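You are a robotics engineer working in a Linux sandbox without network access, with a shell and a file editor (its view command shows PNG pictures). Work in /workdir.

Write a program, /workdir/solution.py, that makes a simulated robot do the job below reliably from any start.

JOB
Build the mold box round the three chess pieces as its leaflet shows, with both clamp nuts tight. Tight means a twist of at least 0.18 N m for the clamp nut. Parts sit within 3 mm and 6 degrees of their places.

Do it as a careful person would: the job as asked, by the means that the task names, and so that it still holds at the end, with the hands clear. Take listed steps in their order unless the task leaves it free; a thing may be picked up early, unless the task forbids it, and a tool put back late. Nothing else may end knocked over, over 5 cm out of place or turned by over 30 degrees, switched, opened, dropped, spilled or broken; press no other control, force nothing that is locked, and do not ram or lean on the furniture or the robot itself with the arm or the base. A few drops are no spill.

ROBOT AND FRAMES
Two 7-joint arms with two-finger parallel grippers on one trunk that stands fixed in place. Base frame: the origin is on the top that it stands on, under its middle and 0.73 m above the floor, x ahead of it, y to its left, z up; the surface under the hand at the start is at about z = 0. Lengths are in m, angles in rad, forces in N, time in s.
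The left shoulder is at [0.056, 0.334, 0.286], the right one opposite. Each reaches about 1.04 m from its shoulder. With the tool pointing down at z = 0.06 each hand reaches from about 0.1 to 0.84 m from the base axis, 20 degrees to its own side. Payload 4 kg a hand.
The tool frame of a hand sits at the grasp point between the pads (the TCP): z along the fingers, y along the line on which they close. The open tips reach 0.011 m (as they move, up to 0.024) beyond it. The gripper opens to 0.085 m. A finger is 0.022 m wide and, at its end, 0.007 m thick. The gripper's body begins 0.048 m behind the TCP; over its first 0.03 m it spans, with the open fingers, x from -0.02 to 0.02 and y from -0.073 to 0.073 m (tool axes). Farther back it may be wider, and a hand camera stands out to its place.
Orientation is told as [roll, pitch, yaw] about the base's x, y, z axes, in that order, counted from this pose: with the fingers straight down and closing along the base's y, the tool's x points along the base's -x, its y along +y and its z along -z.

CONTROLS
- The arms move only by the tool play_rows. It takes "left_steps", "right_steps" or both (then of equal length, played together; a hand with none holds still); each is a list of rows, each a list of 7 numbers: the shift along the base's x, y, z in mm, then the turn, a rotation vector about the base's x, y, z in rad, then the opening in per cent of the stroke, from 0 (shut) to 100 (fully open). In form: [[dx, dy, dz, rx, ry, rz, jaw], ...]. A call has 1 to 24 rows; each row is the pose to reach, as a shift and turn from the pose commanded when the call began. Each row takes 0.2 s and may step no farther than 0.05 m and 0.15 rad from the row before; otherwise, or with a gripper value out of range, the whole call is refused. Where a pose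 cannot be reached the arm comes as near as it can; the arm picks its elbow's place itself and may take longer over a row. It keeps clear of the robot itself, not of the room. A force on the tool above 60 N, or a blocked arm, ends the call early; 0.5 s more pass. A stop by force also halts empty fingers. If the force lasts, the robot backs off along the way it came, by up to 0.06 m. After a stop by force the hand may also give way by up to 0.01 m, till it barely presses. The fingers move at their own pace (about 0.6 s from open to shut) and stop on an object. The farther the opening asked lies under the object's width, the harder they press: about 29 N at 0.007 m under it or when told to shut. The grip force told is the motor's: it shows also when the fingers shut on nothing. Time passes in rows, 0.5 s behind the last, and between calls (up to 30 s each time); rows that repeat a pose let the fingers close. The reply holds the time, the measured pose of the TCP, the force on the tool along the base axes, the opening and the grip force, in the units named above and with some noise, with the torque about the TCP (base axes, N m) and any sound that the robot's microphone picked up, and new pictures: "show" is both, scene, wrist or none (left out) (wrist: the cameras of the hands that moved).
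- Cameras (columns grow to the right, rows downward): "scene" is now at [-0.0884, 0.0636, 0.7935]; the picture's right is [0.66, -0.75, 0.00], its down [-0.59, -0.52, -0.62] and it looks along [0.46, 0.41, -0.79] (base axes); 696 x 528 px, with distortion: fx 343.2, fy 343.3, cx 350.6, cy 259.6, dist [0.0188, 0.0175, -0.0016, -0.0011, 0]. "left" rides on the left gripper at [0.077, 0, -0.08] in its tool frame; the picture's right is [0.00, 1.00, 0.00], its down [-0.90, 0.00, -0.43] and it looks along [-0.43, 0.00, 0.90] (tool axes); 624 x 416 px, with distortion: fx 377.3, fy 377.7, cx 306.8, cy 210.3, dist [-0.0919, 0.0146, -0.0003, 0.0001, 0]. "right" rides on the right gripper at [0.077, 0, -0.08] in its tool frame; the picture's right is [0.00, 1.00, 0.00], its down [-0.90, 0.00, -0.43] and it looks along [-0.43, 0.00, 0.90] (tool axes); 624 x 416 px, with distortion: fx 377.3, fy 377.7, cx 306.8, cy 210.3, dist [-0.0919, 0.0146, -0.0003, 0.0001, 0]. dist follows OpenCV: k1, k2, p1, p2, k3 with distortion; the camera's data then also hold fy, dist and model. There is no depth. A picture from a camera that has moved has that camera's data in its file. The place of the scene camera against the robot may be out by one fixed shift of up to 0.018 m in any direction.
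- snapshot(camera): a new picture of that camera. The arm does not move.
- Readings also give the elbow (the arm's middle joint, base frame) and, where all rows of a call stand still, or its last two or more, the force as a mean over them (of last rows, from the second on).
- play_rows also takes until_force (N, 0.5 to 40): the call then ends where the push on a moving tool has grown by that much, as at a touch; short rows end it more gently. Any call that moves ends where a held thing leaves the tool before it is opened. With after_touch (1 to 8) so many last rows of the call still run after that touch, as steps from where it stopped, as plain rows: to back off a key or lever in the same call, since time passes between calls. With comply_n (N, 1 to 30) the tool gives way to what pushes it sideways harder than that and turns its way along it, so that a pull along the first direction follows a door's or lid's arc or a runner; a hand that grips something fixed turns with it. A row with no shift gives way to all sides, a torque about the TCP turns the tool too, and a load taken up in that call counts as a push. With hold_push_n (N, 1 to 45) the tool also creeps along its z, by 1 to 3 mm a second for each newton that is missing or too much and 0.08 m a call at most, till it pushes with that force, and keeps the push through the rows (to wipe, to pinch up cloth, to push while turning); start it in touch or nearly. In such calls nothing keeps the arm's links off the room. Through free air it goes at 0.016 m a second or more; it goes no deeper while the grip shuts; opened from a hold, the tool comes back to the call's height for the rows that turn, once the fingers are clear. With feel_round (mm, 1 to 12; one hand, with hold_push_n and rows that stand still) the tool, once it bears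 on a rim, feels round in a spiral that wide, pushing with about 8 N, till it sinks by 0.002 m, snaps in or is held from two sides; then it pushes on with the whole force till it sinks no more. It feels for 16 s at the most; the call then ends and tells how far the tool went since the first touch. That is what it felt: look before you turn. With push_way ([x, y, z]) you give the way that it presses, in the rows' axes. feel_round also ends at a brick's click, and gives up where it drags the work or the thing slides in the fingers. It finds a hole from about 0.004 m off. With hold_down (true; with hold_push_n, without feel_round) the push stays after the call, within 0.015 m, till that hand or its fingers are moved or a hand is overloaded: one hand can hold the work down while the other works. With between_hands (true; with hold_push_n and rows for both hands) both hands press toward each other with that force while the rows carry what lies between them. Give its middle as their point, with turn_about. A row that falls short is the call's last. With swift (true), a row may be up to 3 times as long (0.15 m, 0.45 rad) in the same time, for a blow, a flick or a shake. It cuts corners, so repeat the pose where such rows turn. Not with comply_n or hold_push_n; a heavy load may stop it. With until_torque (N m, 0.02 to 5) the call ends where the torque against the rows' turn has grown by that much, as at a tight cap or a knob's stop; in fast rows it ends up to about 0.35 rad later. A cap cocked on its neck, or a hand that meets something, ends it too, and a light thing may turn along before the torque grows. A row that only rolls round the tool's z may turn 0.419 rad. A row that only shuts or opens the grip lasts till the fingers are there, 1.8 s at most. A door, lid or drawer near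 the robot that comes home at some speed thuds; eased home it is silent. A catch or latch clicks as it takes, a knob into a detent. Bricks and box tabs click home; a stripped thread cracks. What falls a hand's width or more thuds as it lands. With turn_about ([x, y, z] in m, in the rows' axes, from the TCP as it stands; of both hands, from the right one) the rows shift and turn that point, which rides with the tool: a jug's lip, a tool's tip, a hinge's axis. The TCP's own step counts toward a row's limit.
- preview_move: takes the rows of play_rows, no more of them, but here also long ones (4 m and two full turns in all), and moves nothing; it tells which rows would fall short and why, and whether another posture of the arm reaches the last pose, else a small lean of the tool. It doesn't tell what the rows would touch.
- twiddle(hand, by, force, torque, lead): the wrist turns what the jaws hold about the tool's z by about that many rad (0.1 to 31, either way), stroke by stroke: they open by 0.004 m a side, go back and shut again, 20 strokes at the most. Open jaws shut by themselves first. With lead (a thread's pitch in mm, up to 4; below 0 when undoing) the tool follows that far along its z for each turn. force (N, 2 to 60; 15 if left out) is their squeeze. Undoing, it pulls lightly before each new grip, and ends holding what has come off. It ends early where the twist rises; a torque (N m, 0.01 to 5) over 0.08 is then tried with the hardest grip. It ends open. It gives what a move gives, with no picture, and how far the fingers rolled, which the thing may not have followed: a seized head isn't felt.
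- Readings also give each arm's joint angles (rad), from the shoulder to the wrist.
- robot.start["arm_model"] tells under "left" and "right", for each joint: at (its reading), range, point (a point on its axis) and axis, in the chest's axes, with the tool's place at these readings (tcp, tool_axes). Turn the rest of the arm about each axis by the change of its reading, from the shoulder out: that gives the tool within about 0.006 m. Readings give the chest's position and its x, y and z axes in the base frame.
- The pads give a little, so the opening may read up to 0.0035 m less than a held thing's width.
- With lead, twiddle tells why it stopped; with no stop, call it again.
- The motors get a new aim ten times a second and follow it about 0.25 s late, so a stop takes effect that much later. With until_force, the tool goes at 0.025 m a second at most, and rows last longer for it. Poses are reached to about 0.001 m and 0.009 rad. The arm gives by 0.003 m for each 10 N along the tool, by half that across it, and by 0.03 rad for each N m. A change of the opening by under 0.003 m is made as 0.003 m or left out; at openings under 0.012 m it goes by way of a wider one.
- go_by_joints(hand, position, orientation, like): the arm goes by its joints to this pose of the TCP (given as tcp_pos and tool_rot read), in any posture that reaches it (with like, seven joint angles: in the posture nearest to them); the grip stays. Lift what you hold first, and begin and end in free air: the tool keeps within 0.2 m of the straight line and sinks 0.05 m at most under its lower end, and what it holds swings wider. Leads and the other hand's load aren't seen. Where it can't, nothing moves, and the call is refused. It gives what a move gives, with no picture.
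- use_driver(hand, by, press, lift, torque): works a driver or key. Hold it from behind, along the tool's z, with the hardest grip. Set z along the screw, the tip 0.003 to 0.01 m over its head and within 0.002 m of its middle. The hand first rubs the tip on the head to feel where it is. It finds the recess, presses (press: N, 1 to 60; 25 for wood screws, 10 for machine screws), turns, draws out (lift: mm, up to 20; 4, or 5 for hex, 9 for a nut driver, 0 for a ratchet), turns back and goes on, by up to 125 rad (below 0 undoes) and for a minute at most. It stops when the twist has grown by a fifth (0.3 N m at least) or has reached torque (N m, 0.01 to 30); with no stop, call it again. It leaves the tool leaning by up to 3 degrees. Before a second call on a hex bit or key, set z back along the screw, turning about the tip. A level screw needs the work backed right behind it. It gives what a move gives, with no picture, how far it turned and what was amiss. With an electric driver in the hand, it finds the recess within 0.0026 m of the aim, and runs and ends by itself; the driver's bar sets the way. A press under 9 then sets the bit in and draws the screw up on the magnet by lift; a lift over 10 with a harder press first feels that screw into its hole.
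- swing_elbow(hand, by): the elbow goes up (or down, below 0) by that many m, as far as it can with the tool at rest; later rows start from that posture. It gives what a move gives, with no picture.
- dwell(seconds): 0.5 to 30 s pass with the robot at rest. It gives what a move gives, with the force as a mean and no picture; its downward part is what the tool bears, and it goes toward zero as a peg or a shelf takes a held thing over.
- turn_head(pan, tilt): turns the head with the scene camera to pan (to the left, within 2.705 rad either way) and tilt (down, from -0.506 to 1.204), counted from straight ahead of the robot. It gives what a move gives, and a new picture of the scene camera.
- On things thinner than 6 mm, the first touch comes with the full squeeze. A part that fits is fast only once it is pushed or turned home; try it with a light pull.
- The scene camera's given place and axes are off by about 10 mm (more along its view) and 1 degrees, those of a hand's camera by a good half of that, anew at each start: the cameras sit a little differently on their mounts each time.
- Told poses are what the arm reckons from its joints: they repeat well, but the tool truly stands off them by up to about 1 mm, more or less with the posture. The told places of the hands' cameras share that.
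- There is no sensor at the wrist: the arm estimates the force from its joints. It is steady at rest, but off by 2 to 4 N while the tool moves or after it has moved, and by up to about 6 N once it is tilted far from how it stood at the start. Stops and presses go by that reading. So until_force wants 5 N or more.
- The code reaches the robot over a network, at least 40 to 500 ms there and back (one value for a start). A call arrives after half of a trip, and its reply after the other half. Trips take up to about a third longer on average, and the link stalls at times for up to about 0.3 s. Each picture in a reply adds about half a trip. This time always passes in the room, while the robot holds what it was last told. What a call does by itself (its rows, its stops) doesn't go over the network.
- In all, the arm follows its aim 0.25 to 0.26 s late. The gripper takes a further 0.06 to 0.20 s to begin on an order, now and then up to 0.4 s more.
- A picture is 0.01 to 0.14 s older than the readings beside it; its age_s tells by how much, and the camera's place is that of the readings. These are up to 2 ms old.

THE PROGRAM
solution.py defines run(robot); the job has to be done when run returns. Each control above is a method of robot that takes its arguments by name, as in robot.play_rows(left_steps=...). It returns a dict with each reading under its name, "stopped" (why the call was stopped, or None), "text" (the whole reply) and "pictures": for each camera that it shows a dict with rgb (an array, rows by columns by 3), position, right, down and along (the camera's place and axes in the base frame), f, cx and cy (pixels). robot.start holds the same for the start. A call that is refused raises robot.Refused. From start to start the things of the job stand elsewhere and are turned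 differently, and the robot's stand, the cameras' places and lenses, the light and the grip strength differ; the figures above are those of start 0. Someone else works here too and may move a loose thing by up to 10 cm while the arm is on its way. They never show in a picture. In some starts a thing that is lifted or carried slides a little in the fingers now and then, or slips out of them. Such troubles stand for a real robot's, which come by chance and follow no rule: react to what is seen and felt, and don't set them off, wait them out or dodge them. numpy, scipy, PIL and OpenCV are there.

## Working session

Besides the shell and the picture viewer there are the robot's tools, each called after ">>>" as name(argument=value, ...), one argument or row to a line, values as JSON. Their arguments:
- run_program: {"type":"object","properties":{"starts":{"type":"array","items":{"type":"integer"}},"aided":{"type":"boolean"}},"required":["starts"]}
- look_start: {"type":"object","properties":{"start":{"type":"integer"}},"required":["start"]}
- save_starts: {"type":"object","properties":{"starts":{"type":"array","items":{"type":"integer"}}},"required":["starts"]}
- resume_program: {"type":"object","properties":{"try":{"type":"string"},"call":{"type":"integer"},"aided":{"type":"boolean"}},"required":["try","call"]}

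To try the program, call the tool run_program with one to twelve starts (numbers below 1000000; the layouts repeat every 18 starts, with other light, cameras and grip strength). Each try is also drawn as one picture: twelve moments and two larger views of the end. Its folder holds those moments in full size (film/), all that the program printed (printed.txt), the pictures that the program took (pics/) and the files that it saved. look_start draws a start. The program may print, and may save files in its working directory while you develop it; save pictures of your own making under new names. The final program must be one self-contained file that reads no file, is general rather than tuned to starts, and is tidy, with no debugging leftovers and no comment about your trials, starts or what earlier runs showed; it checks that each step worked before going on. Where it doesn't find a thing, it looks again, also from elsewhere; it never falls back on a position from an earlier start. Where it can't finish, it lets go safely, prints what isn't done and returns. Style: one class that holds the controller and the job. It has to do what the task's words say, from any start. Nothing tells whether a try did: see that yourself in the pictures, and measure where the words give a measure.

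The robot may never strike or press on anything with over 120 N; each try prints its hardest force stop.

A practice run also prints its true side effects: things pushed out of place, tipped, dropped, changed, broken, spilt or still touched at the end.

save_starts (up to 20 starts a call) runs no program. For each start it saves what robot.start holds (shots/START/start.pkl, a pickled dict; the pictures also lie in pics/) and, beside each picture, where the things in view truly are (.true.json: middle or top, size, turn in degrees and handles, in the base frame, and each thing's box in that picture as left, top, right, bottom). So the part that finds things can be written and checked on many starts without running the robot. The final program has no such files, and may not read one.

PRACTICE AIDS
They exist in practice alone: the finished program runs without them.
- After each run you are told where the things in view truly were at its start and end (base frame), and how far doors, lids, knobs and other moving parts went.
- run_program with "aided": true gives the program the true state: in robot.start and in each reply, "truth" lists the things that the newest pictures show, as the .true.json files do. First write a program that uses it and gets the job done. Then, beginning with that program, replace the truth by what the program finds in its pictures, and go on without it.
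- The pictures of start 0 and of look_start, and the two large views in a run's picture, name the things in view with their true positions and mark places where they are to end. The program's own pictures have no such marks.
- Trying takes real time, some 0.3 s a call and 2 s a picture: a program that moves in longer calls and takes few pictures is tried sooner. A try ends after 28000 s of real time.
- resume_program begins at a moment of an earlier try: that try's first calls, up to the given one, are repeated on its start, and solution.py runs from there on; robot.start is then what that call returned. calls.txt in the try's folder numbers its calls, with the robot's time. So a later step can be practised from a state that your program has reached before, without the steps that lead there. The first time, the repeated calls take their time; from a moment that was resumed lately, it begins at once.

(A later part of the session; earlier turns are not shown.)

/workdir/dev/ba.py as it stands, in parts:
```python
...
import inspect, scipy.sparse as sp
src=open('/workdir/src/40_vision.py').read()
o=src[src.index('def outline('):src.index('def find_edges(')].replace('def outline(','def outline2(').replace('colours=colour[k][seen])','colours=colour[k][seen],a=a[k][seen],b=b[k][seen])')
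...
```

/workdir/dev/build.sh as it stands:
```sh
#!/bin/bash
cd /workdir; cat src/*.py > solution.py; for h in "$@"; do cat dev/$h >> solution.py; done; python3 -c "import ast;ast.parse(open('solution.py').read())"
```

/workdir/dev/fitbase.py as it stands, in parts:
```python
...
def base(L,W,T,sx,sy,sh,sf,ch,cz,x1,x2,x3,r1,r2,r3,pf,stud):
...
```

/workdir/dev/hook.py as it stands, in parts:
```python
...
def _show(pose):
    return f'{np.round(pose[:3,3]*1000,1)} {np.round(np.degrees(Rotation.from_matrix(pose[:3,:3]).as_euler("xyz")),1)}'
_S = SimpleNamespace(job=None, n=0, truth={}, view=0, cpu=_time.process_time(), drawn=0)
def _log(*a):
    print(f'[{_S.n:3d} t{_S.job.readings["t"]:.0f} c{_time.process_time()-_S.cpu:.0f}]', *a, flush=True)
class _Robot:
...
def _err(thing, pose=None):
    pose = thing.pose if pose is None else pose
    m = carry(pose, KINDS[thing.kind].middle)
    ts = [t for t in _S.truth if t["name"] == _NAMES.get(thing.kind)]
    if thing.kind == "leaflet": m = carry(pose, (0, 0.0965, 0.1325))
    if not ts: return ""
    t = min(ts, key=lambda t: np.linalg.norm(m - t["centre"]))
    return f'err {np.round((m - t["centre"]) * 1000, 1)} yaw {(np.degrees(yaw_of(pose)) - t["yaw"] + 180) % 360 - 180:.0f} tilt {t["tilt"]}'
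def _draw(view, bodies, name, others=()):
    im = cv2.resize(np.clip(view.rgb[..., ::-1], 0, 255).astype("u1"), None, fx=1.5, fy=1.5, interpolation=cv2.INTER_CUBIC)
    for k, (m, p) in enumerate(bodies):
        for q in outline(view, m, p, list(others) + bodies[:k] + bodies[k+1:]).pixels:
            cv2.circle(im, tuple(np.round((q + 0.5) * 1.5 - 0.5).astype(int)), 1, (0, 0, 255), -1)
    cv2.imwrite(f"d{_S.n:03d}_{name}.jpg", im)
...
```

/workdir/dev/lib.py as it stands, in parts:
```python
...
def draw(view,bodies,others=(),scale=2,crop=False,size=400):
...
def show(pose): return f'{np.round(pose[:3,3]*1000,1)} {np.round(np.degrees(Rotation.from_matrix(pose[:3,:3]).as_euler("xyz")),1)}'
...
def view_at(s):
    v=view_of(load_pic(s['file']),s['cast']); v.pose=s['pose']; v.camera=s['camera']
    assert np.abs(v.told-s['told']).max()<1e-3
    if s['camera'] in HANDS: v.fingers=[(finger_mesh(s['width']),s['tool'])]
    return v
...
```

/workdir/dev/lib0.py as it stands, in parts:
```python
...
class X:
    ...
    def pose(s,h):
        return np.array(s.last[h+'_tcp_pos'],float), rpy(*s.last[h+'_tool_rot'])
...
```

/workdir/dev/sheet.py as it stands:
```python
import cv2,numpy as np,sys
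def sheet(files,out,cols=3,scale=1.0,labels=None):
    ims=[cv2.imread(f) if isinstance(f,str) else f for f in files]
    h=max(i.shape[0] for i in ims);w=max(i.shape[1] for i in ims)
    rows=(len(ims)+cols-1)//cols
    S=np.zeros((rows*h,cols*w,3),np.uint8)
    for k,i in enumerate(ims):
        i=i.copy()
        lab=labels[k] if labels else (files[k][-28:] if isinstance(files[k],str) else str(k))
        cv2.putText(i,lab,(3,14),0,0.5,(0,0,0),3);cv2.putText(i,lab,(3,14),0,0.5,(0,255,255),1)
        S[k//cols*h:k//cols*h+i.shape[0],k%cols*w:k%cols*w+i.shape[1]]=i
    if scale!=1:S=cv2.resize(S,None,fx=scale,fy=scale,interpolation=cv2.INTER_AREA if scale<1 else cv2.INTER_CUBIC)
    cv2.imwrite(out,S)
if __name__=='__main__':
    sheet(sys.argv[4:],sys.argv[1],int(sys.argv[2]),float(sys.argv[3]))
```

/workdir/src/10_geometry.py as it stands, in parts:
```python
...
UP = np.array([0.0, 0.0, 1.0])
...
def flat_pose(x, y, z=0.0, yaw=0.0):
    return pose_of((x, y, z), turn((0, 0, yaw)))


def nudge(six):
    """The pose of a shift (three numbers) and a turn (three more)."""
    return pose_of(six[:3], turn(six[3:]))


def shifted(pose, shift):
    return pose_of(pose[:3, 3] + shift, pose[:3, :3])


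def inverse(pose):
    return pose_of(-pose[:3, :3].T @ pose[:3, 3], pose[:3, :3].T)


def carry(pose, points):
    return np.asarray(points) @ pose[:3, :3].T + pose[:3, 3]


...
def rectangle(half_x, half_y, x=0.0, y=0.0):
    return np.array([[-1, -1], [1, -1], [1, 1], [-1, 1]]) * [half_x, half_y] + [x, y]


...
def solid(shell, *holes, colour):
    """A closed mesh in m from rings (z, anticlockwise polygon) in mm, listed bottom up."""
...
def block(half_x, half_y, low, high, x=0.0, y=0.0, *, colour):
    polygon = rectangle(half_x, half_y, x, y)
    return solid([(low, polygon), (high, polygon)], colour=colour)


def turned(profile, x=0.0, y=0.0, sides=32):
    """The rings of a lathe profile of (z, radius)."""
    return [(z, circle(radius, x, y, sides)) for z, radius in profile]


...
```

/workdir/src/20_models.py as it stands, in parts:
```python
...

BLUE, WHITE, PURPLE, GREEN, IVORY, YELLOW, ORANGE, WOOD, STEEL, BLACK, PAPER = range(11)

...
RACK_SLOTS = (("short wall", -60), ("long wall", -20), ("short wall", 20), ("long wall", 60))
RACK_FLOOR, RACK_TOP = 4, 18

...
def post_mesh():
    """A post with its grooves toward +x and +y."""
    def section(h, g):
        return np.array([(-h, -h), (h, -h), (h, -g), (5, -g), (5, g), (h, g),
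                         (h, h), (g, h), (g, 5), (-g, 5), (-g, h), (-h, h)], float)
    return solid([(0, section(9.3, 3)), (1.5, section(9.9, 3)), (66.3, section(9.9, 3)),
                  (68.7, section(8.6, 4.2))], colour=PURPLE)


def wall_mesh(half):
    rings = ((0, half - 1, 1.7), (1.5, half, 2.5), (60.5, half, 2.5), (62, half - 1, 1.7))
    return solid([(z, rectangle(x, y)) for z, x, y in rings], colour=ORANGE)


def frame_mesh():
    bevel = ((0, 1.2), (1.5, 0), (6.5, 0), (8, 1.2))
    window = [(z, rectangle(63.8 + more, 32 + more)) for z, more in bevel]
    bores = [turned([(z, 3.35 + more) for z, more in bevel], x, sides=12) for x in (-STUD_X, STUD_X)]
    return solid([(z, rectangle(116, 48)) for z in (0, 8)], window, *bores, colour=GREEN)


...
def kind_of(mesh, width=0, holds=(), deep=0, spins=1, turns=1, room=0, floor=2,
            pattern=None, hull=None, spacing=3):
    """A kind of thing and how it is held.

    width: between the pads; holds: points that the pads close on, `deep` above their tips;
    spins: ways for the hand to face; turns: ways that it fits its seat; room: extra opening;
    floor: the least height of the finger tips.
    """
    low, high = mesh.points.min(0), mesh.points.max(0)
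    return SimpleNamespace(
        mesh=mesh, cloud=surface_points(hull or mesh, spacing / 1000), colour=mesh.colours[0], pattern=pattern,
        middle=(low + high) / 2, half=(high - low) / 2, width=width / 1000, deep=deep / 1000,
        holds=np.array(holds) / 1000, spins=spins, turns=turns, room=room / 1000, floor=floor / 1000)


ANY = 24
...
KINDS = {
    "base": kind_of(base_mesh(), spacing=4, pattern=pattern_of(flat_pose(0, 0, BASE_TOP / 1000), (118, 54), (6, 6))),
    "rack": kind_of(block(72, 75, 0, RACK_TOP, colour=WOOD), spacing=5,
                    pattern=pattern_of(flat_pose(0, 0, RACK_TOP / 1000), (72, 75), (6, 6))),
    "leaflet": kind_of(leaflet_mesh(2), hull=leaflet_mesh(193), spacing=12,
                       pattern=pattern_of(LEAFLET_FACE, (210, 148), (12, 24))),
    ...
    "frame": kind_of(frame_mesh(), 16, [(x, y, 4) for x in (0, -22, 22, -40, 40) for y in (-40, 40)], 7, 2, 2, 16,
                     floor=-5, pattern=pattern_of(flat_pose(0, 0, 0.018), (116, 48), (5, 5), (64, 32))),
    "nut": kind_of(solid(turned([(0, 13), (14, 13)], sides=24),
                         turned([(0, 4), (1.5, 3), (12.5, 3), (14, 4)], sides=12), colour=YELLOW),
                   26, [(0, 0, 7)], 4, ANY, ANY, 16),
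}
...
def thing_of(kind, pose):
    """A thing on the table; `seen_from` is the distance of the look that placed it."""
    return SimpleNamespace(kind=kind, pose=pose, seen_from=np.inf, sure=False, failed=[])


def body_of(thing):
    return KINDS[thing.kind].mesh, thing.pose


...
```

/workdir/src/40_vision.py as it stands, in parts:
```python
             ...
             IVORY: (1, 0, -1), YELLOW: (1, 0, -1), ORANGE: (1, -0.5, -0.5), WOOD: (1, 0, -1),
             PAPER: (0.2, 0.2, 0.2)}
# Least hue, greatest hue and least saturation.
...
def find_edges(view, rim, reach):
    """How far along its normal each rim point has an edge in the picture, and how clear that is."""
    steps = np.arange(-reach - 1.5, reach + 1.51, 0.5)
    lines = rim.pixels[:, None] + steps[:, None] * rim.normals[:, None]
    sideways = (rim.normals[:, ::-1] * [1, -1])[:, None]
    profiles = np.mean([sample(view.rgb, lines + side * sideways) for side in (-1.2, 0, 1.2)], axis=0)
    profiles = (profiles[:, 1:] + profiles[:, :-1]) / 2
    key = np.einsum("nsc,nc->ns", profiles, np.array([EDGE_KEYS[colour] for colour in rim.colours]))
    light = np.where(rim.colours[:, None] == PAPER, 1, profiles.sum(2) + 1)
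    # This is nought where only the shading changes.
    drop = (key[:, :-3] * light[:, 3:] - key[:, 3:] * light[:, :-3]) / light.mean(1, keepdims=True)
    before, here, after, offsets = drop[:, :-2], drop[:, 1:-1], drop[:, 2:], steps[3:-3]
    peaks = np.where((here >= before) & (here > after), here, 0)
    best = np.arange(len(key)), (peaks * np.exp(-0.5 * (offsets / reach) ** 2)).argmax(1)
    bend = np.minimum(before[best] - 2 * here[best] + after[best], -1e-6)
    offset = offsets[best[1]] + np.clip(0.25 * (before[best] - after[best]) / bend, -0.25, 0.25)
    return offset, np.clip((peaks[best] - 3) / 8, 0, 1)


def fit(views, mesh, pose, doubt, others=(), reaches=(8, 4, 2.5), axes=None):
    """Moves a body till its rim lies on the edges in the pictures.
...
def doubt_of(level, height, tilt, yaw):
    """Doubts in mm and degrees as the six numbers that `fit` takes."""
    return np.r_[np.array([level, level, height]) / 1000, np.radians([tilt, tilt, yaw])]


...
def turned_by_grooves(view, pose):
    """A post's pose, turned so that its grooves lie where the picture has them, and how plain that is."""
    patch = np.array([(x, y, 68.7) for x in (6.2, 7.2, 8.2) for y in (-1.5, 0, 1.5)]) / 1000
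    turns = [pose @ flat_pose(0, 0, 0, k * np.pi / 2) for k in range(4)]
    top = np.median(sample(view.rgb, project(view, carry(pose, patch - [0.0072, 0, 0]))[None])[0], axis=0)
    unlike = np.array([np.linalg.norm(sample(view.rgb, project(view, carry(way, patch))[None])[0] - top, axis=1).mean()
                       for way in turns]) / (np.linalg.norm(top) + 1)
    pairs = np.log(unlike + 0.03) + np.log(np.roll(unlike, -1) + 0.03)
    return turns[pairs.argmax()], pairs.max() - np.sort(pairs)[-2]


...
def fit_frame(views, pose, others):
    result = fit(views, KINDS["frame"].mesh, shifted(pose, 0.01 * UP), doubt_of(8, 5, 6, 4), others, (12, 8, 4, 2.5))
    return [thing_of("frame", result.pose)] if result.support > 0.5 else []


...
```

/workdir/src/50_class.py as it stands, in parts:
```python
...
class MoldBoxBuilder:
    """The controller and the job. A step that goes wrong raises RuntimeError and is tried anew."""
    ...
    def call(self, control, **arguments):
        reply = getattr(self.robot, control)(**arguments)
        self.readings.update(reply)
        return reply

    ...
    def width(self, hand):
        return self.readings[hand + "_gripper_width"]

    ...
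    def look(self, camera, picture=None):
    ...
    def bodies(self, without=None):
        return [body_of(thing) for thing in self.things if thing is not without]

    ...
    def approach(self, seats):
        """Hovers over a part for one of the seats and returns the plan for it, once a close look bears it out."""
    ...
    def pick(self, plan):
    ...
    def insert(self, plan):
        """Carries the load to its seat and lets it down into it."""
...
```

View /workdir/v/a.png

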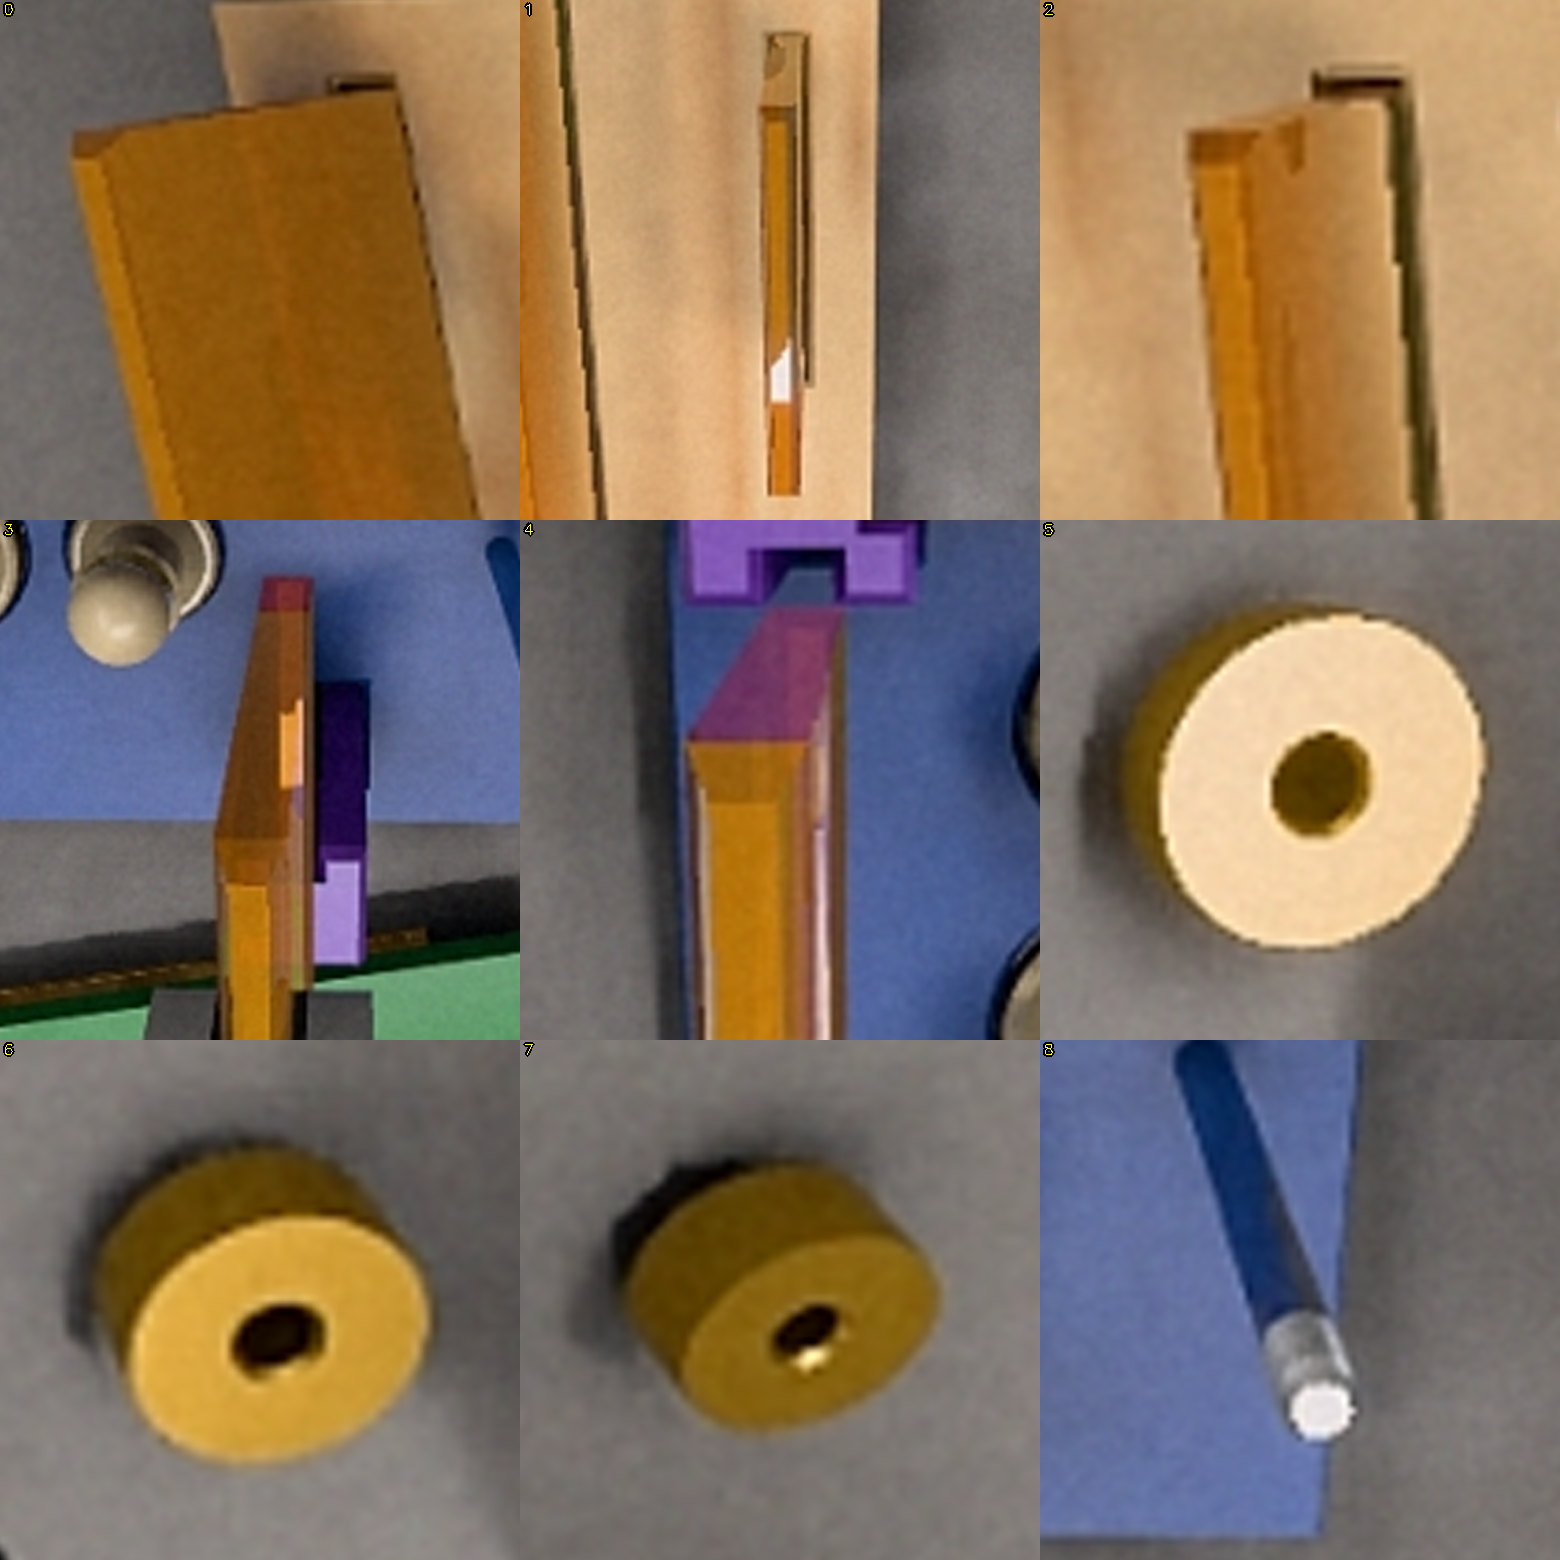

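```bash
cd /workdir; python - <<'E'
import re
p='src/20_models.py'; s=open(p).read()
s=s.replace("RACK_FLOOR, RACK_TOP = 4, 18","RACK_FLOOR, RACK_TOP = 4, 16")
s=s.replace("""    return solid([(0, section(9.3, 3)), (1.5, section(9.9, 3)), (66.3, section(9.9, 3)),
                  (68.7, section(8.6, 4.2))], colour=PURPLE)""","""    return solid([(0, section(9, 3)), (1.6, section(10, 3)), (66.5, section(10, 3)),
                  (69, section(8.7, 4.2))], colour=PURPLE)""")
s=s.replace("rings = ((0, half - 1, 1.7), (1.5, half, 2.5), (60.5, half, 2.5), (62, half - 1, 1.7))","rings = ((0, half - 3, 1.7), (3, half, 2.5), (59, half, 2.5), (62, half - 3, 1.7))")
s=s.replace("bevel = ((0, 1.2), (1.5, 0), (6.5, 0), (8, 1.2))","bevel = ((0, 1.3), (1.5, 0), (6.5, 0), (8, 1.3))").replace("rectangle(63.8 + more, 32 + more)","rectangle(63.8 + more, 31.8 + more)")
s=s.replace("block(72, 75, 0, RACK_TOP","block(72, 75.5, 0, RACK_TOP")
s=s.replace("flat_pose(0, 0, 0.018), (116, 48)","flat_pose(0, 0, 0.02), (116, 48)")
open(p,'w').write(s)
p='src/40_vision.py'; s=open(p).read()
s=s.replace("(x, y, 68.7)","(x, y, 69)").replace("shifted(pose, 0.01 * UP)","shifted(pose, 0.012 * UP)")
open(p,'w').write(s)
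E
cat > dev/nut1.py <<'E'

def run(robot):
    J = _S.job = MoldBoxBuilder(_Robot(robot))
    D = np.pi / 180
    J.mounts = {"left": nudge([.0061, -.0028, .011, .3*D, 0, -.2*D]), "right": nudge([-.0021, .004, -.0097, -.4*D, .4*D, .1*D])}
    J.base = thing_of("base", flat_pose(0.378, 0.016, 0, -100.6 * D))
    J.things = [J.base, thing_of("leaflet", flat_pose(0.4965, -0.001, 0, -88 * D)), thing_of("rack", flat_pose(0.375, 0.265)),
                thing_of("nut", flat_pose(0.106, -0.015)), thing_of("nut", flat_pose(0.235, 0.293))]
    for step in J.steps[:4]:
        for seat in step:
            seat.part = thing_of(seat.kind, J.base.pose @ seat.pose); J.things.append(seat.part)
    J.active = "left"
    J.jaws["left"] = J.width("left")
    def nuts():
        return [(np.round(1000 * carry(inverse(J.base.pose), t["centre"]), 1), t["yaw"], t["tilt"], t["foot_top_z"]) for t in _S.truth if t["name"] in ("clamp nut", "mold base")]
    def measure(part, view):
        r = fit([view], *body_of(part), doubt_of(3, 0.2, 0.05, 0.01), J.bodies(part)); part.pose = r.pose
        _log("measure", _show(r.pose), r.support, r.miss, _err(part)); _draw(view, [body_of(part)], "measure")
        return True
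    J.measure = measure
    try:
        plan = J.approach(J.steps[4]); J.pick(plan); J.insert(plan); hand = plan.hand
        J.look(hand); _log(nuts(), J.readings[hand + "_tcp_pos"], J.readings[hand + "_ft_force"])
        for k in range(12):
            r = J.call("twiddle", hand=hand, by=6.28, force=20, torque=0.25, lead=1.0)
            print(r["text"])
            J.look(hand); _log(nuts(), J.readings[hand + "_tcp_pos"], J.readings[hand + "_ft_force"])
            if r["stopped"]: break
    except Exception: _tb.print_exc(file=__import__("sys").stdout)
E
dev/build.sh hook.py nut1.py; sed -n 295,302p runs/006_start7/calls.txt | cut -c1-200
```

```text
295 642.4 s play_rows
296 644.2 s play_rows
297 646.0 s play_rows
298 646.1 s snapshot
299 652.0 s play_rows
300 655.2 s play_rows
301 661.8 s go_by_joints
302 663.5 s go_by_joints
```

>>> resume_program(
  try="006_start7",
  call=298,
  aided=true,
)

```text
start 7: the program ran to its end; ended at 645 s after 0 calls; force stops 0; side effects: none; picture: runs/007_start7/film.png
truly, at the start (base frame, m): mold base middle [0.378, 0.015, 0.049], turned -100.0 degrees; resin rook middle [0.155, -0.151, 0.025], turned 108.0 degrees; resin bishop middle [0.418, -0.313, 0.028], turned 27.0 degrees; resin pawn middle [0.356, -0.145, 0.022], turned 154.0 degrees; corner post middle [0.305, -0.14, 0.035], turned -131.0 degrees; corner post middle [0.195, -0.235, 0.035], turned -8.0 degrees; corner post middle [0.218, -0.114, 0.035], turned 91.0 degrees; corner post middle [0.282, -0.24, 0.035], turned 35.0 degrees; long wall middle [0.375, 0.325, 0.035], turned 0.0 degrees; long wall middle [0.375, 0.245, 0.035], turned 0.0 degrees; short wall middle [0.375, 0.285, 0.035], turned 0.0 degrees; short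 wall middle [0.375, 0.205, 0.035], turned 0.0 degrees; top frame middle [0.23, 0.03, 0.016], turned -90.0 degrees; clamp nut middle [0.106, -0.015, 0.007], turned -118.0 degrees; clamp nut middle [0.235, 0.293, 0.007], turned 151.0 degrees; leaflet middle [0.593, 0.002, 0.133], turned -88.0 degrees
truly, at the end (base frame, m): mold base middle [0.378, 0.016, 0.049], turned -101.0 degrees; resin rook middle [0.385, 0.054, 0.036], turned 114.0 degrees; resin bishop middle [0.376, 0.014, 0.039], turned 32.0 degrees; resin pawn middle [0.37, -0.022, 0.033], turned 113.0 degrees; corner post middle [0.33, -0.044, 0.043], turned -11.0 degrees; corner post middle [0.354, 0.09, 0.043], turned -100.0 degrees; corner post middle [0.4, -0.057, 0.043], turned 79.0 degrees; corner post middle [0.425, 0.077, 0.043], turned 169.0 degrees; long wall middle [0.342, 0.024, 0.047], turned -100.0 degrees; long wall middle [0.413, 0.01, 0.047], turned -101.0 degrees; short wall middle [0.391, 0.083, 0.047], turned -11.0 degrees; top frame middle [0.378, 0.017, 0.082], turned -101.0 degrees; clamp nut middle [0.106, -0.015, 0.007], turned -118.0 degrees; clamp nut middle [0.235, 0.293, 0.007], turned 151.0 degrees; leaflet middle [0.593, 0.002, 0.133], turned -88.0 degrees; small thumb nut middle [0.278, -0.63, 0.084], turned -90.0 degrees
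[  0 t645 c3] plan nut None
Traceback (most recent call last):
  File "solution.py", line 1499, in run
    plan = J.approach(J.steps[4]); J.pick(plan); J.insert(plan); hand = plan.hand
  File "solution.py", line 1299, in approach
    raise RuntimeError(f"no way to take the {name}")
RuntimeError: no way to take the nut
```

```bash
cd /workdir; sed -i 's/    J.jaws\["left"\] = J.width("left")/    J.jaws["left"] = J.width("left"); J.park("left")/' dev/nut1.py; dev/build.sh hook.py nut1.py
```

```text
(no output)
```

>>> resume_program(
  try="006_start7",
  call=298,
  aided=true,
)

```text
start 7: the program ran to its end; ended at 671 s after 8 calls; force stops 0; side effects: none; picture: runs/008_start7/film.png
truly, at the start (base frame, m): mold base middle [0.378, 0.015, 0.049], turned -100.0 degrees; resin rook middle [0.155, -0.151, 0.025], turned 108.0 degrees; resin bishop middle [0.418, -0.313, 0.028], turned 27.0 degrees; resin pawn middle [0.356, -0.145, 0.022], turned 154.0 degrees; corner post middle [0.305, -0.14, 0.035], turned -131.0 degrees; corner post middle [0.195, -0.235, 0.035], turned -8.0 degrees; corner post middle [0.218, -0.114, 0.035], turned 91.0 degrees; corner post middle [0.282, -0.24, 0.035], turned 35.0 degrees; long wall middle [0.375, 0.325, 0.035], turned 0.0 degrees; long wall middle [0.375, 0.245, 0.035], turned 0.0 degrees; short wall middle [0.375, 0.285, 0.035], turned 0.0 degrees; short wall middle [0.375, 0.205, 0.035], turned 0.0 degrees; top frame middle [0.23, 0.03, 0.016], turned -90.0 degrees; clamp nut middle [0.106, -0.015, 0.007], turned -118.0 degrees; clamp nut middle [0.235, 0.293, 0.007], turned 151.0 degrees; leaflet middle [0.593, 0.002, 0.133], turned -88.0 degrees
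truly, at the end (base frame, m): mold base middle [0.378, 0.016, 0.049], turned -101.0 degrees; resin rook middle [0.385, 0.054, 0.036], turned 114.0 degrees; resin bishop middle [0.376, 0.014, 0.039], turned 32.0 degrees; resin pawn middle [0.37, -0.022, 0.033], turned 113.0 degrees; corner post middle [0.33, -0.044, 0.043], turned -11.0 degrees; corner post middle [0.354, 0.09, 0.043], turned -100.0 degrees; corner post middle [0.4, -0.057, 0.043], turned 79.0 degrees; corner post middle [0.425, 0.077, 0.043], turned 169.0 degrees; long wall middle [0.342, 0.024, 0.047], turned -100.0 degrees; long wall middle [0.413, 0.01, 0.047], turned -101.0 degrees; short wall middle [0.391, 0.083, 0.047], turned -11.0 degrees; top frame middle [0.378, 0.017, 0.082], turned -101.0 degrees; clamp nut middle [0.106, -0.015, 0.007], turned -118.0 degrees; clamp nut middle [0.235, 0.293, 0.007], turned 151.0 degrees
[  3 t656 c0] unwind left [-1.557  0.22   0.072  1.246 -0.012  1.677  0.021]
[  4 t658 c3] plan nut (np.float64(1.52), ('right', np.float64(0.0), 11), array([0.235, 0.293]), array([-0.102,  0.   ]))
[  7 t670 c3] travel right [0.235 0.293 0.139] [0.   0.   2.88] J [ 1.18  0.97 -0.29  0.88  0.24  1.31 -1.67]
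Traceback (most recent call last):
  File "solution.py", line 1499, in run
    plan = J.approach(J.steps[4]); J.pick(plan); J.insert(plan); hand = plan.hand
  File "solution.py", line 1304, in approach
    if self.measure(part, self.look(hand)) and part.kind == name:
                          ~~~~~~~~~^^^^^^
  File "solution.py", line 1467, in _looked
    view = _look(self, camera, picture)
  File "solution.py", line 996, in look
    self.casts[camera].append(colour_cast(picture["rgb"]))
    ~~~~~~~~~~^^^^^^^^
KeyError: 'right'
```

```bash
cd /workdir; sed -i 's/        self.casts = {name: .*/        self.casts = {camera: [] for camera in HANDS + ("scene",)}/' src/50_class.py; dev/build.sh hook.py nut1.py
```

```text
(no output)
```

>>> resume_program(
  try="006_start7",
  call=298,
  aided=true,
)

```text
start 7: the program ran to its end; ended at 713 s after 22 calls; force stops 0; side effects: cm base is still touched; picture: runs/009_start7/film.png
truly, at the start (base frame, m): mold base middle [0.378, 0.015, 0.049], turned -100.0 degrees; resin rook middle [0.155, -0.151, 0.025], turned 108.0 degrees; resin bishop middle [0.418, -0.313, 0.028], turned 27.0 degrees; resin pawn middle [0.356, -0.145, 0.022], turned 154.0 degrees; corner post middle [0.305, -0.14, 0.035], turned -131.0 degrees; corner post middle [0.195, -0.235, 0.035], turned -8.0 degrees; corner post middle [0.218, -0.114, 0.035], turned 91.0 degrees; corner post middle [0.282, -0.24, 0.035], turned 35.0 degrees; long wall middle [0.375, 0.325, 0.035], turned 0.0 degrees; long wall middle [0.375, 0.245, 0.035], turned 0.0 degrees; short wall middle [0.375, 0.285, 0.035], turned 0.0 degrees; short wall middle [0.375, 0.205, 0.035], turned 0.0 degrees; top frame middle [0.23, 0.03,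 0.016], turned -90.0 degrees; clamp nut middle [0.106, -0.015, 0.007], turned -118.0 degrees; clamp nut middle [0.235, 0.293, 0.007], turned 151.0 degrees; leaflet middle [0.593, 0.002, 0.133], turned -88.0 degrees
truly, at the end (base frame, m): mold base middle [0.378, 0.016, 0.049], turned -101.0 degrees; resin rook middle [0.386, 0.054, 0.036], turned 114.0 degrees; resin bishop middle [0.377, 0.015, 0.039], turned 31.0 degrees; resin pawn middle [0.37, -0.022, 0.033], turned 113.0 degrees; corner post middle [0.33, -0.044, 0.043], turned -11.0 degrees; corner post middle [0.355, 0.09, 0.043], turned -101.0 degrees; corner post middle [0.4, -0.057, 0.043], turned 79.0 degrees; corner post middle [0.426, 0.076, 0.043], turned 169.0 degrees; long wall middle [0.342, 0.024, 0.047], turned -101.0 degrees; long wall middle [0.413, 0.01, 0.047], turned -101.0 degrees; short wall middle [0.391, 0.083, 0.047], turned -11.0 degrees; top frame middle [0.378, 0.017, 0.082], turned -101.0 degrees; clamp nut middle [0.106, -0.015, 0.007], turned -118.0 degrees; clamp nut middle [0.37, 0.089, 0.099], turned 170.0 degrees; leaflet middle [0.593, 0.002, 0.133], turned -88.0 degrees
0.293 0.139] [0.   0.   2.88] J [ 1.19  0.97 -0.27  0.87  0.23  1.32 -1.66]
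[  8 t672 c3] measure [234.2 291.6  -0. ] [ 0.  0. -0.] 0.7549019607843137 0.6532795566592786 err [-0.8 -1.4 -0. ] yaw -151 tilt 0
[  8 t672 c5] plan nut (np.float64(1.37), ('right', np.float64(0.0), 11), array([0.234, 0.292]), array([-0.102,  0.   ]))
[ 13 t685 c5] picked nut width 0.0256 grip [ 0.1 -0.3 26.3] [-180.    -0.   -15.3]
[ 14 t688 c5] travel right [0.396 0.116 0.138] [0.   0.   2.17] J [ 0.87  0.74 -0.1   1.33  0.08  1.08 -1.96]
[ 15 t688 c5]   grip [-1.2  1.3 26.5] [179.9  -1.3 -15.3] 0.95 41 0.2 w 0.0256 err [-1.7  0.8  0.1] yaw -152 tilt 0
[ 15 t688 c5]   base [377.   13.7   0.8] [   0.     0.  -100.5] 0.79 66 0.6 err [-1.  -2.3  0.3] yaw 1 tilt 0
[ 17 t690 c5]   grip [-2.1  0.9 27.6] [-179.4   -3.3  -15.3] 1.0 40 0.12 w 0.0256 err [-2.3  0.8 -1.2] yaw -153 tilt 1
[ 17 t690 c5]   base [377.4  14.5  -0.1] [   0.    -0.  -100.4] 0.66 101 0.77 err [-0.7 -1.5 -0.6] yaw 1 tilt 0
[ 19 t693 c5] inserted nut 0.010247022998753082 [-0.2, -1.0, 0.2]
[ 20 t693 c5] [(array([-1.6,  0.4, 49. ]), -101.0, 0, [0.0, 0.097]), (array([  78. , -261.6,    7. ]), -118.0, 0, [0.0, 0.014]), (array([-100.6,    2.5,  105. ]), 112.0, 3, [0.097, 0.113])] [0.3971, 0.1145, 0.1239] [-0.2, -1.0, 0.2]
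[ 21 t693 c5]    stopped twiddle the grip shut on nothing [0.3962, 0.1153, 0.1213] [-0.1, -1.6, 0.2] 0.0
t: 712.4
left_tcp_pos: [0.0488, 0.6044, 0.4202]
left_tool_rot: [-0.004, -0.002, -1.54]
left_ft_force: [1.6, 0.7, 0.2]
left_mean force: [1.64, 0.7, 0.2]
left_moment: [0.08, 0.32, -0.01]
left_gripper_width: 0.0268
left_grip_force: 0.1
left_joint angles: [-1.522, -0.094, 0.079, 1.585, 0.01, 1.651, -0.002]
left_elbow: [0.0531, 0.2909, 0.7049]
right_tcp_pos: [0.3962, 0.1153, 0.1213]
right_tool_rot: [0.054, -0.028, -2.019]
right_ft_force: [-0.1, -1.6, 0.2]
right_mean force: [-0.3, -1.87, 0.03]
right_moment: [0.45, -0.05, -0.01]
right_gripper_width: 0.0
right_grip_force: 33.7
right_joint angles: [0.682, 0.834, -0.524, 1.319, 0.483, 1.134, -0.159]
right_elbow: [0.304, -0.139, 0.5711]
chest position: [-0.0001, -0.0, 0.2859]
chest axes: [[1.0, 0.0, 0.0], [0.0, 1.0, 0.0], [0.0, 0.0, 1.0]]
head pan, tilt: [-0.749, 1.0]
fingers rolled: 1.047
strokes: 1
stopped: the grip shut on nothing
[ 22 t712 c5] [(array([-1.6,  0.4, 49. ]), -101.0, 0, [0.0, 0.097]), (array([  78. , -261.6,    7. ]), -118.0, 0, [0.0, 0.014]), (array([-72. , -20.7,  99. ]), 170.0, 93, [0.083, 0.115])] [0.3962, 0.1153, 0.1213] [-0.1, -1.6, 0.2]
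```

```bash
cd /workdir/runs/009_start7; ls . pics | head -60; python ../../dev/sheet.py ../../v/a.png 2 0.85 d008_measure.jpg d015_grip.jpg d017_grip.jpg $(ls pics/*right.png | tail -2); tail -25 calls.txt
```

```text
.:
calls.txt
d008_measure.jpg
d015_grip.jpg
d017_grip.jpg
film
film.png
looks.pkl
pics
printed.txt
solution.py

pics:
345_left.json
345_left.png
353_right.json
353_right.png
361_right.json
361_right.png
363_right.json
363_right.png
366_right.json
366_right.png
368_right.json
368_right.png
296 644.2 s play_rows
297 646.0 s play_rows
298 645.0 s snapshot
299 646.4 s play_rows
300 649.6 s play_rows
301 656.3 s go_by_joints
302 658.0 s go_by_joints
303 666.1 s play_rows
304 670.6 s play_rows
305 672.0 s swing_elbow
306 672.1 s snapshot
307 675.2 s play_rows
308 679.6 s play_rows
309 681.0 s play_rows
310 682.4 s play_rows
311 685.1 s play_rows
312 688.0 s play_rows
313 688.0 s snapshot
314 689.6 s play_rows
315 689.7 s snapshot
316 691.2 s play_rows
317 693.4 s play_rows
318 693.5 s snapshot
319 712.4 s twiddle
320 712.5 s snapshot
```

View /workdir/v/a.png

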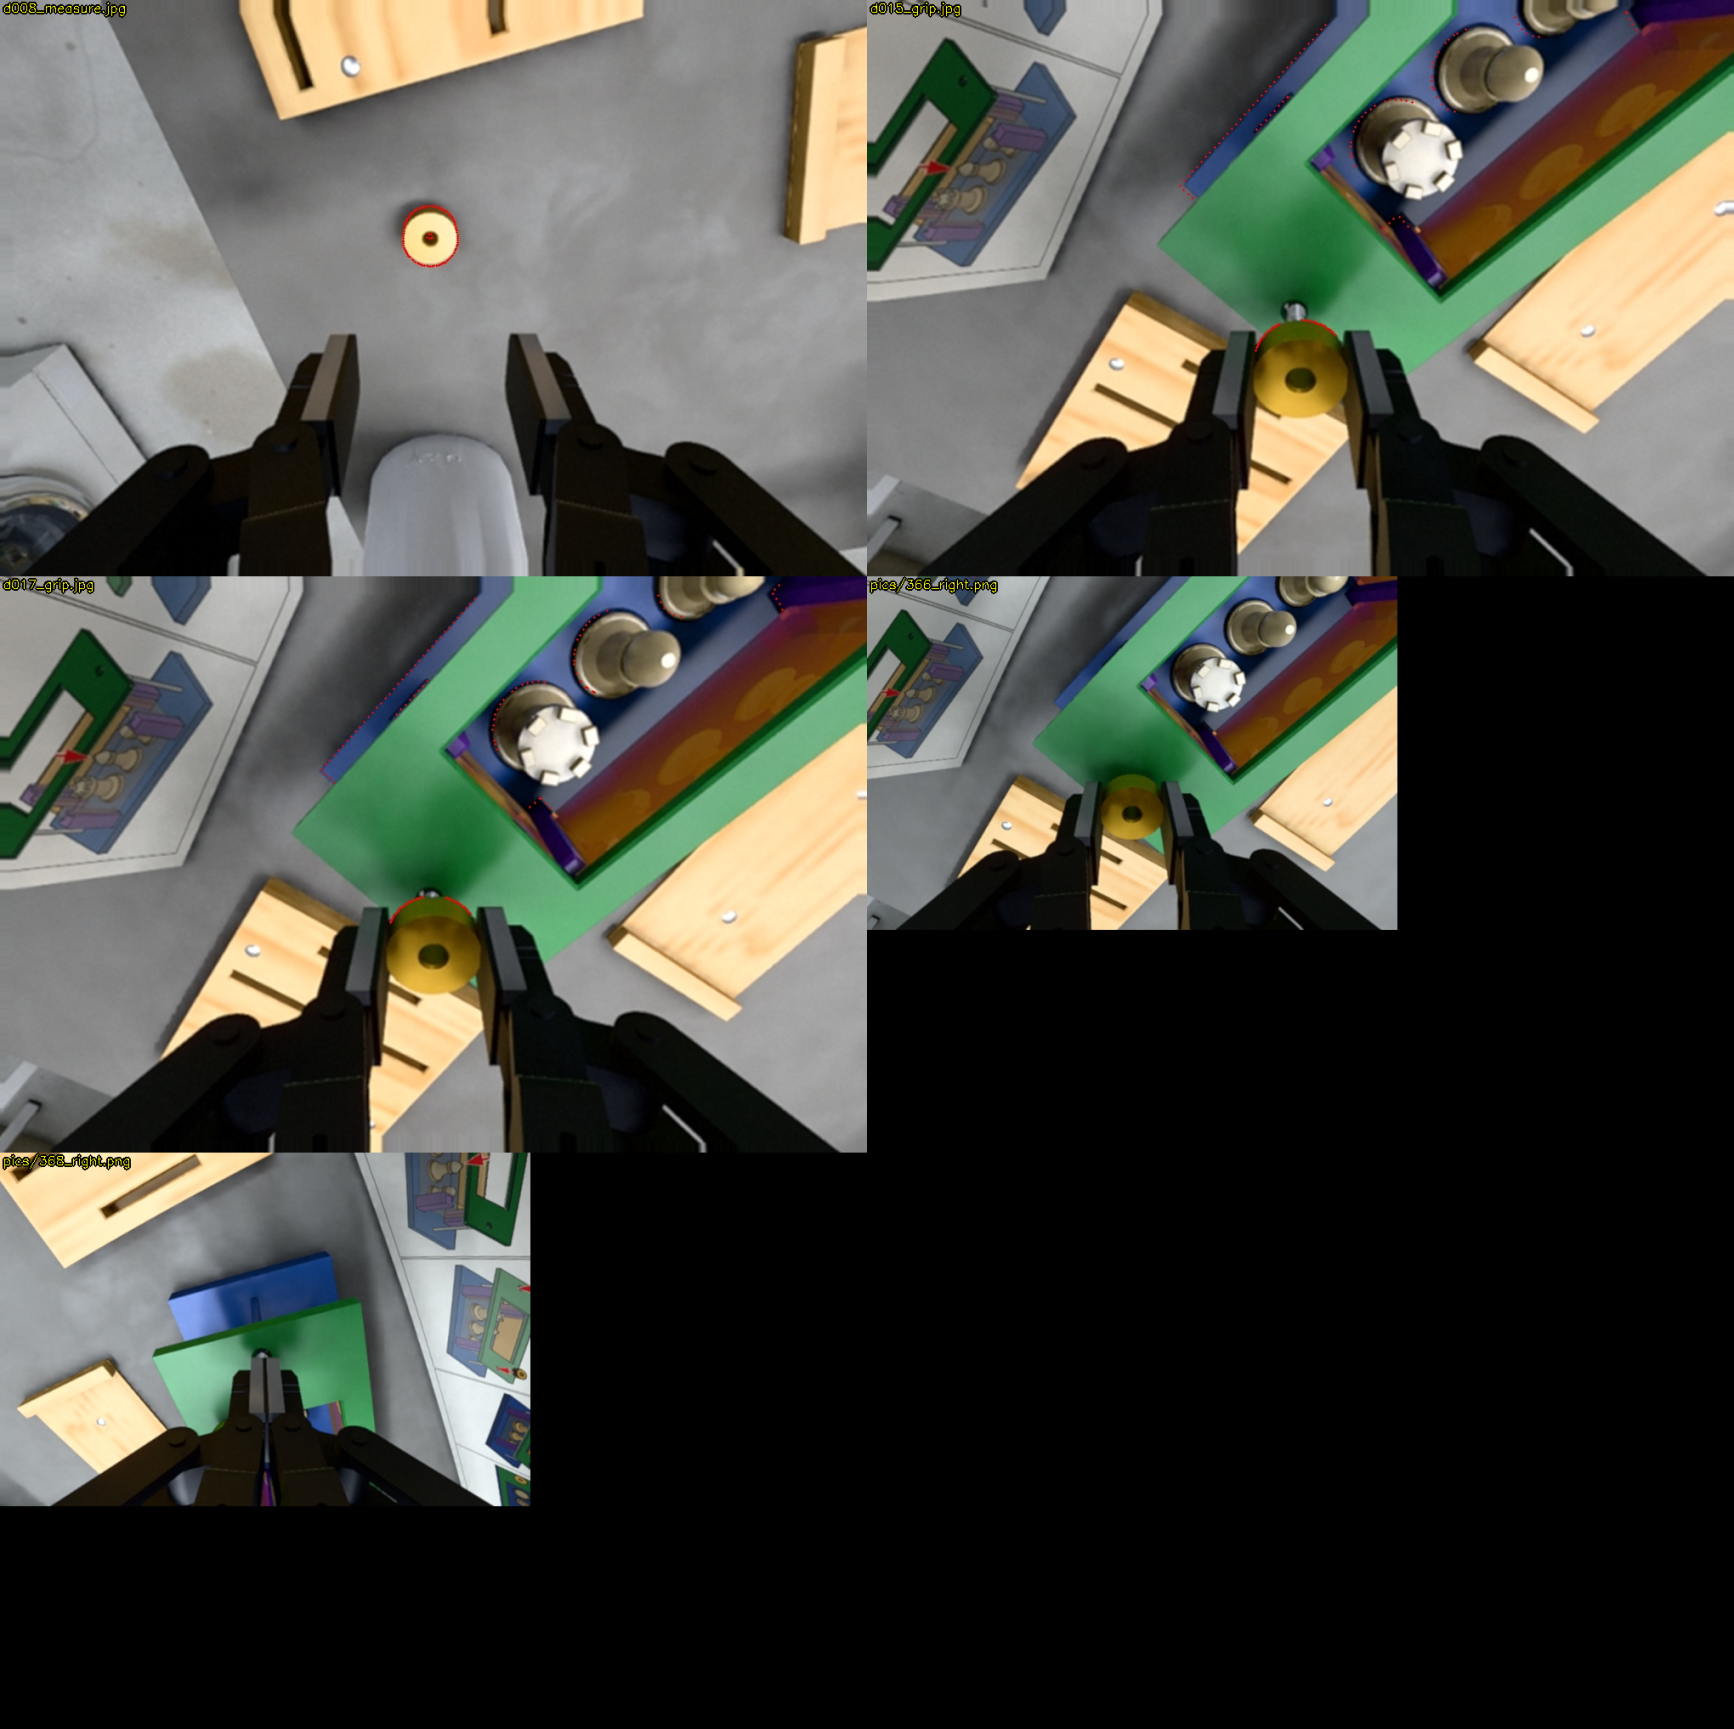

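```bash
cd /workdir; python - <<'E'
p='src/20_models.py'; s=open(p).read()
s=s.replace("BLUE, WHITE, PURPLE, GREEN, IVORY, YELLOW, ORANGE, WOOD, STEEL, BLACK, PAPER = range(11)","BLUE, WHITE, PURPLE, GREEN, IVORY, YELLOW, ORANGE, WOOD, SHINY, STEEL, BLACK, PAPER = range(12)")
s=s.replace("            pattern=None, hull=None, spacing=3):","            pattern=None, hull=None, face=None, spacing=3):")
s=s.replace("        middle=(low + high) / 2,","        face=face or mesh, middle=(low + high) / 2,")
s=s.replace("""                   26, [(0, 0, 7)], 4, ANY, ANY, 16),""","""                   26, [(0, 0, 7)], 4, ANY, ANY, 16,
                   face=solid(*(turned([(13.8, radius), (14, radius)], sides=24) for radius in (12.9, 3.8)), colour=SHINY)),""")
open(p,'w').write(s)
p='src/40_vision.py'; s=open(p).read()
s=s.replace("PAPER: (0.2, 0.2, 0.2)}","PAPER: (0.2, 0.2, 0.2), SHINY: (0, 0, 0)}")
s=s.replace("""    before, here, after, offsets =""","""    change = np.linalg.norm(profiles[:, :-3] - profiles[:, 3:], axis=2) / 2
    drop = np.where(rim.colours[:, None] == SHINY, change, drop)
    before, here, after, offsets =""")
open(p,'w').write(s)
E
cd dev; cat > t8.py <<'E'
from lib import *
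M=pickle.load(open('ba.pkl','rb'))['mounts']
ims=[]
def looks(run):
    out=[]; f=open(f'/workdir/runs/{run}/looks.pkl','rb')
    pics={}
    for p in glob.glob(f'/workdir/runs/{run}/pics/*.json'):
        if 'true' not in p: pics[p[:-5]+'.png']=json.load(open(p))['position']
    while True:
        try: s=pickle.load(f)
        except EOFError: break
        c=sorted(p for p,q in pics.items() if np.abs(np.array(q)-s['told'][:3,3]).max()<1e-6 and s['camera'] in p); s['file']=c[-1]; out.append(s)
    return out
for run in ('006_start7','009_start7'):
  for s in looks(run):
    if s['camera']=='scene' or s['n']>300: continue
    v=view_at(s); v.pose=v.told@M[v.camera]
    for t in s['truth']:
        if t['name']=='clamp nut' and t['tilt']<10:
            p=flat_pose(*t['centre'][:2],t['centre'][2]-0.007); d=np.linalg.norm(p[:3,3]-v.pose[:3,3])
            if d>0.33: continue
            r=fit([v],KINDS['nut'].face,shifted(p,[0.002,-0.001,0]),doubt_of(3,0.3,0.1,0.01),[],(8,4,2.5))
            if r.count<20: continue
            print(run,s['n'],v.camera,round(d,2),np.round((r.pose[:3,3]-p[:3,3])*1000,1),round(r.support,2),r.count,round(r.miss,2), show(inverse(s['tool'])@r.pose) if s['load'] and s['load']['kind']=='nut' else '')
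            ims.append(draw(v,[(KINDS['nut'].face,r.pose)],crop=True,size=240))
sheet(ims,'../v/a.png',7,1)
E
python t8.py
```

```text
006_start7 90 left 0.31 [ 0.4 -0.5 -0.2] 0.94 90 0.18 
006_start7 168 left 0.33 [ 0.7 -0.9 -0.1] 0.96 48 0.18 
006_start7 284 left 0.22 [ 0.5 -0.6 -0.2] 0.99 145 0.1 
009_start7 8 right 0.24 [-0.1 -1.5 -0.3] 1.0 113 0.13 
009_start7 15 right 0.14 [-0.4 -1.1 -0. ] 0.91 136 0.3 [ 1.3  1.2 26.6] [-179.8    0.   -55.6]
009_start7 17 right 0.14 [-1.  -1.2 -0.6] 0.86 138 0.43 [ 0.6  1.  27. ] [-179.4   -1.   -56. ]
009_start7 20 right 0.14 [-0.7 -0.9 -1.3] 0.83 140 0.56 [ 0.4  1.3 27.3] [-177.2   -2.1  -55.7]
```

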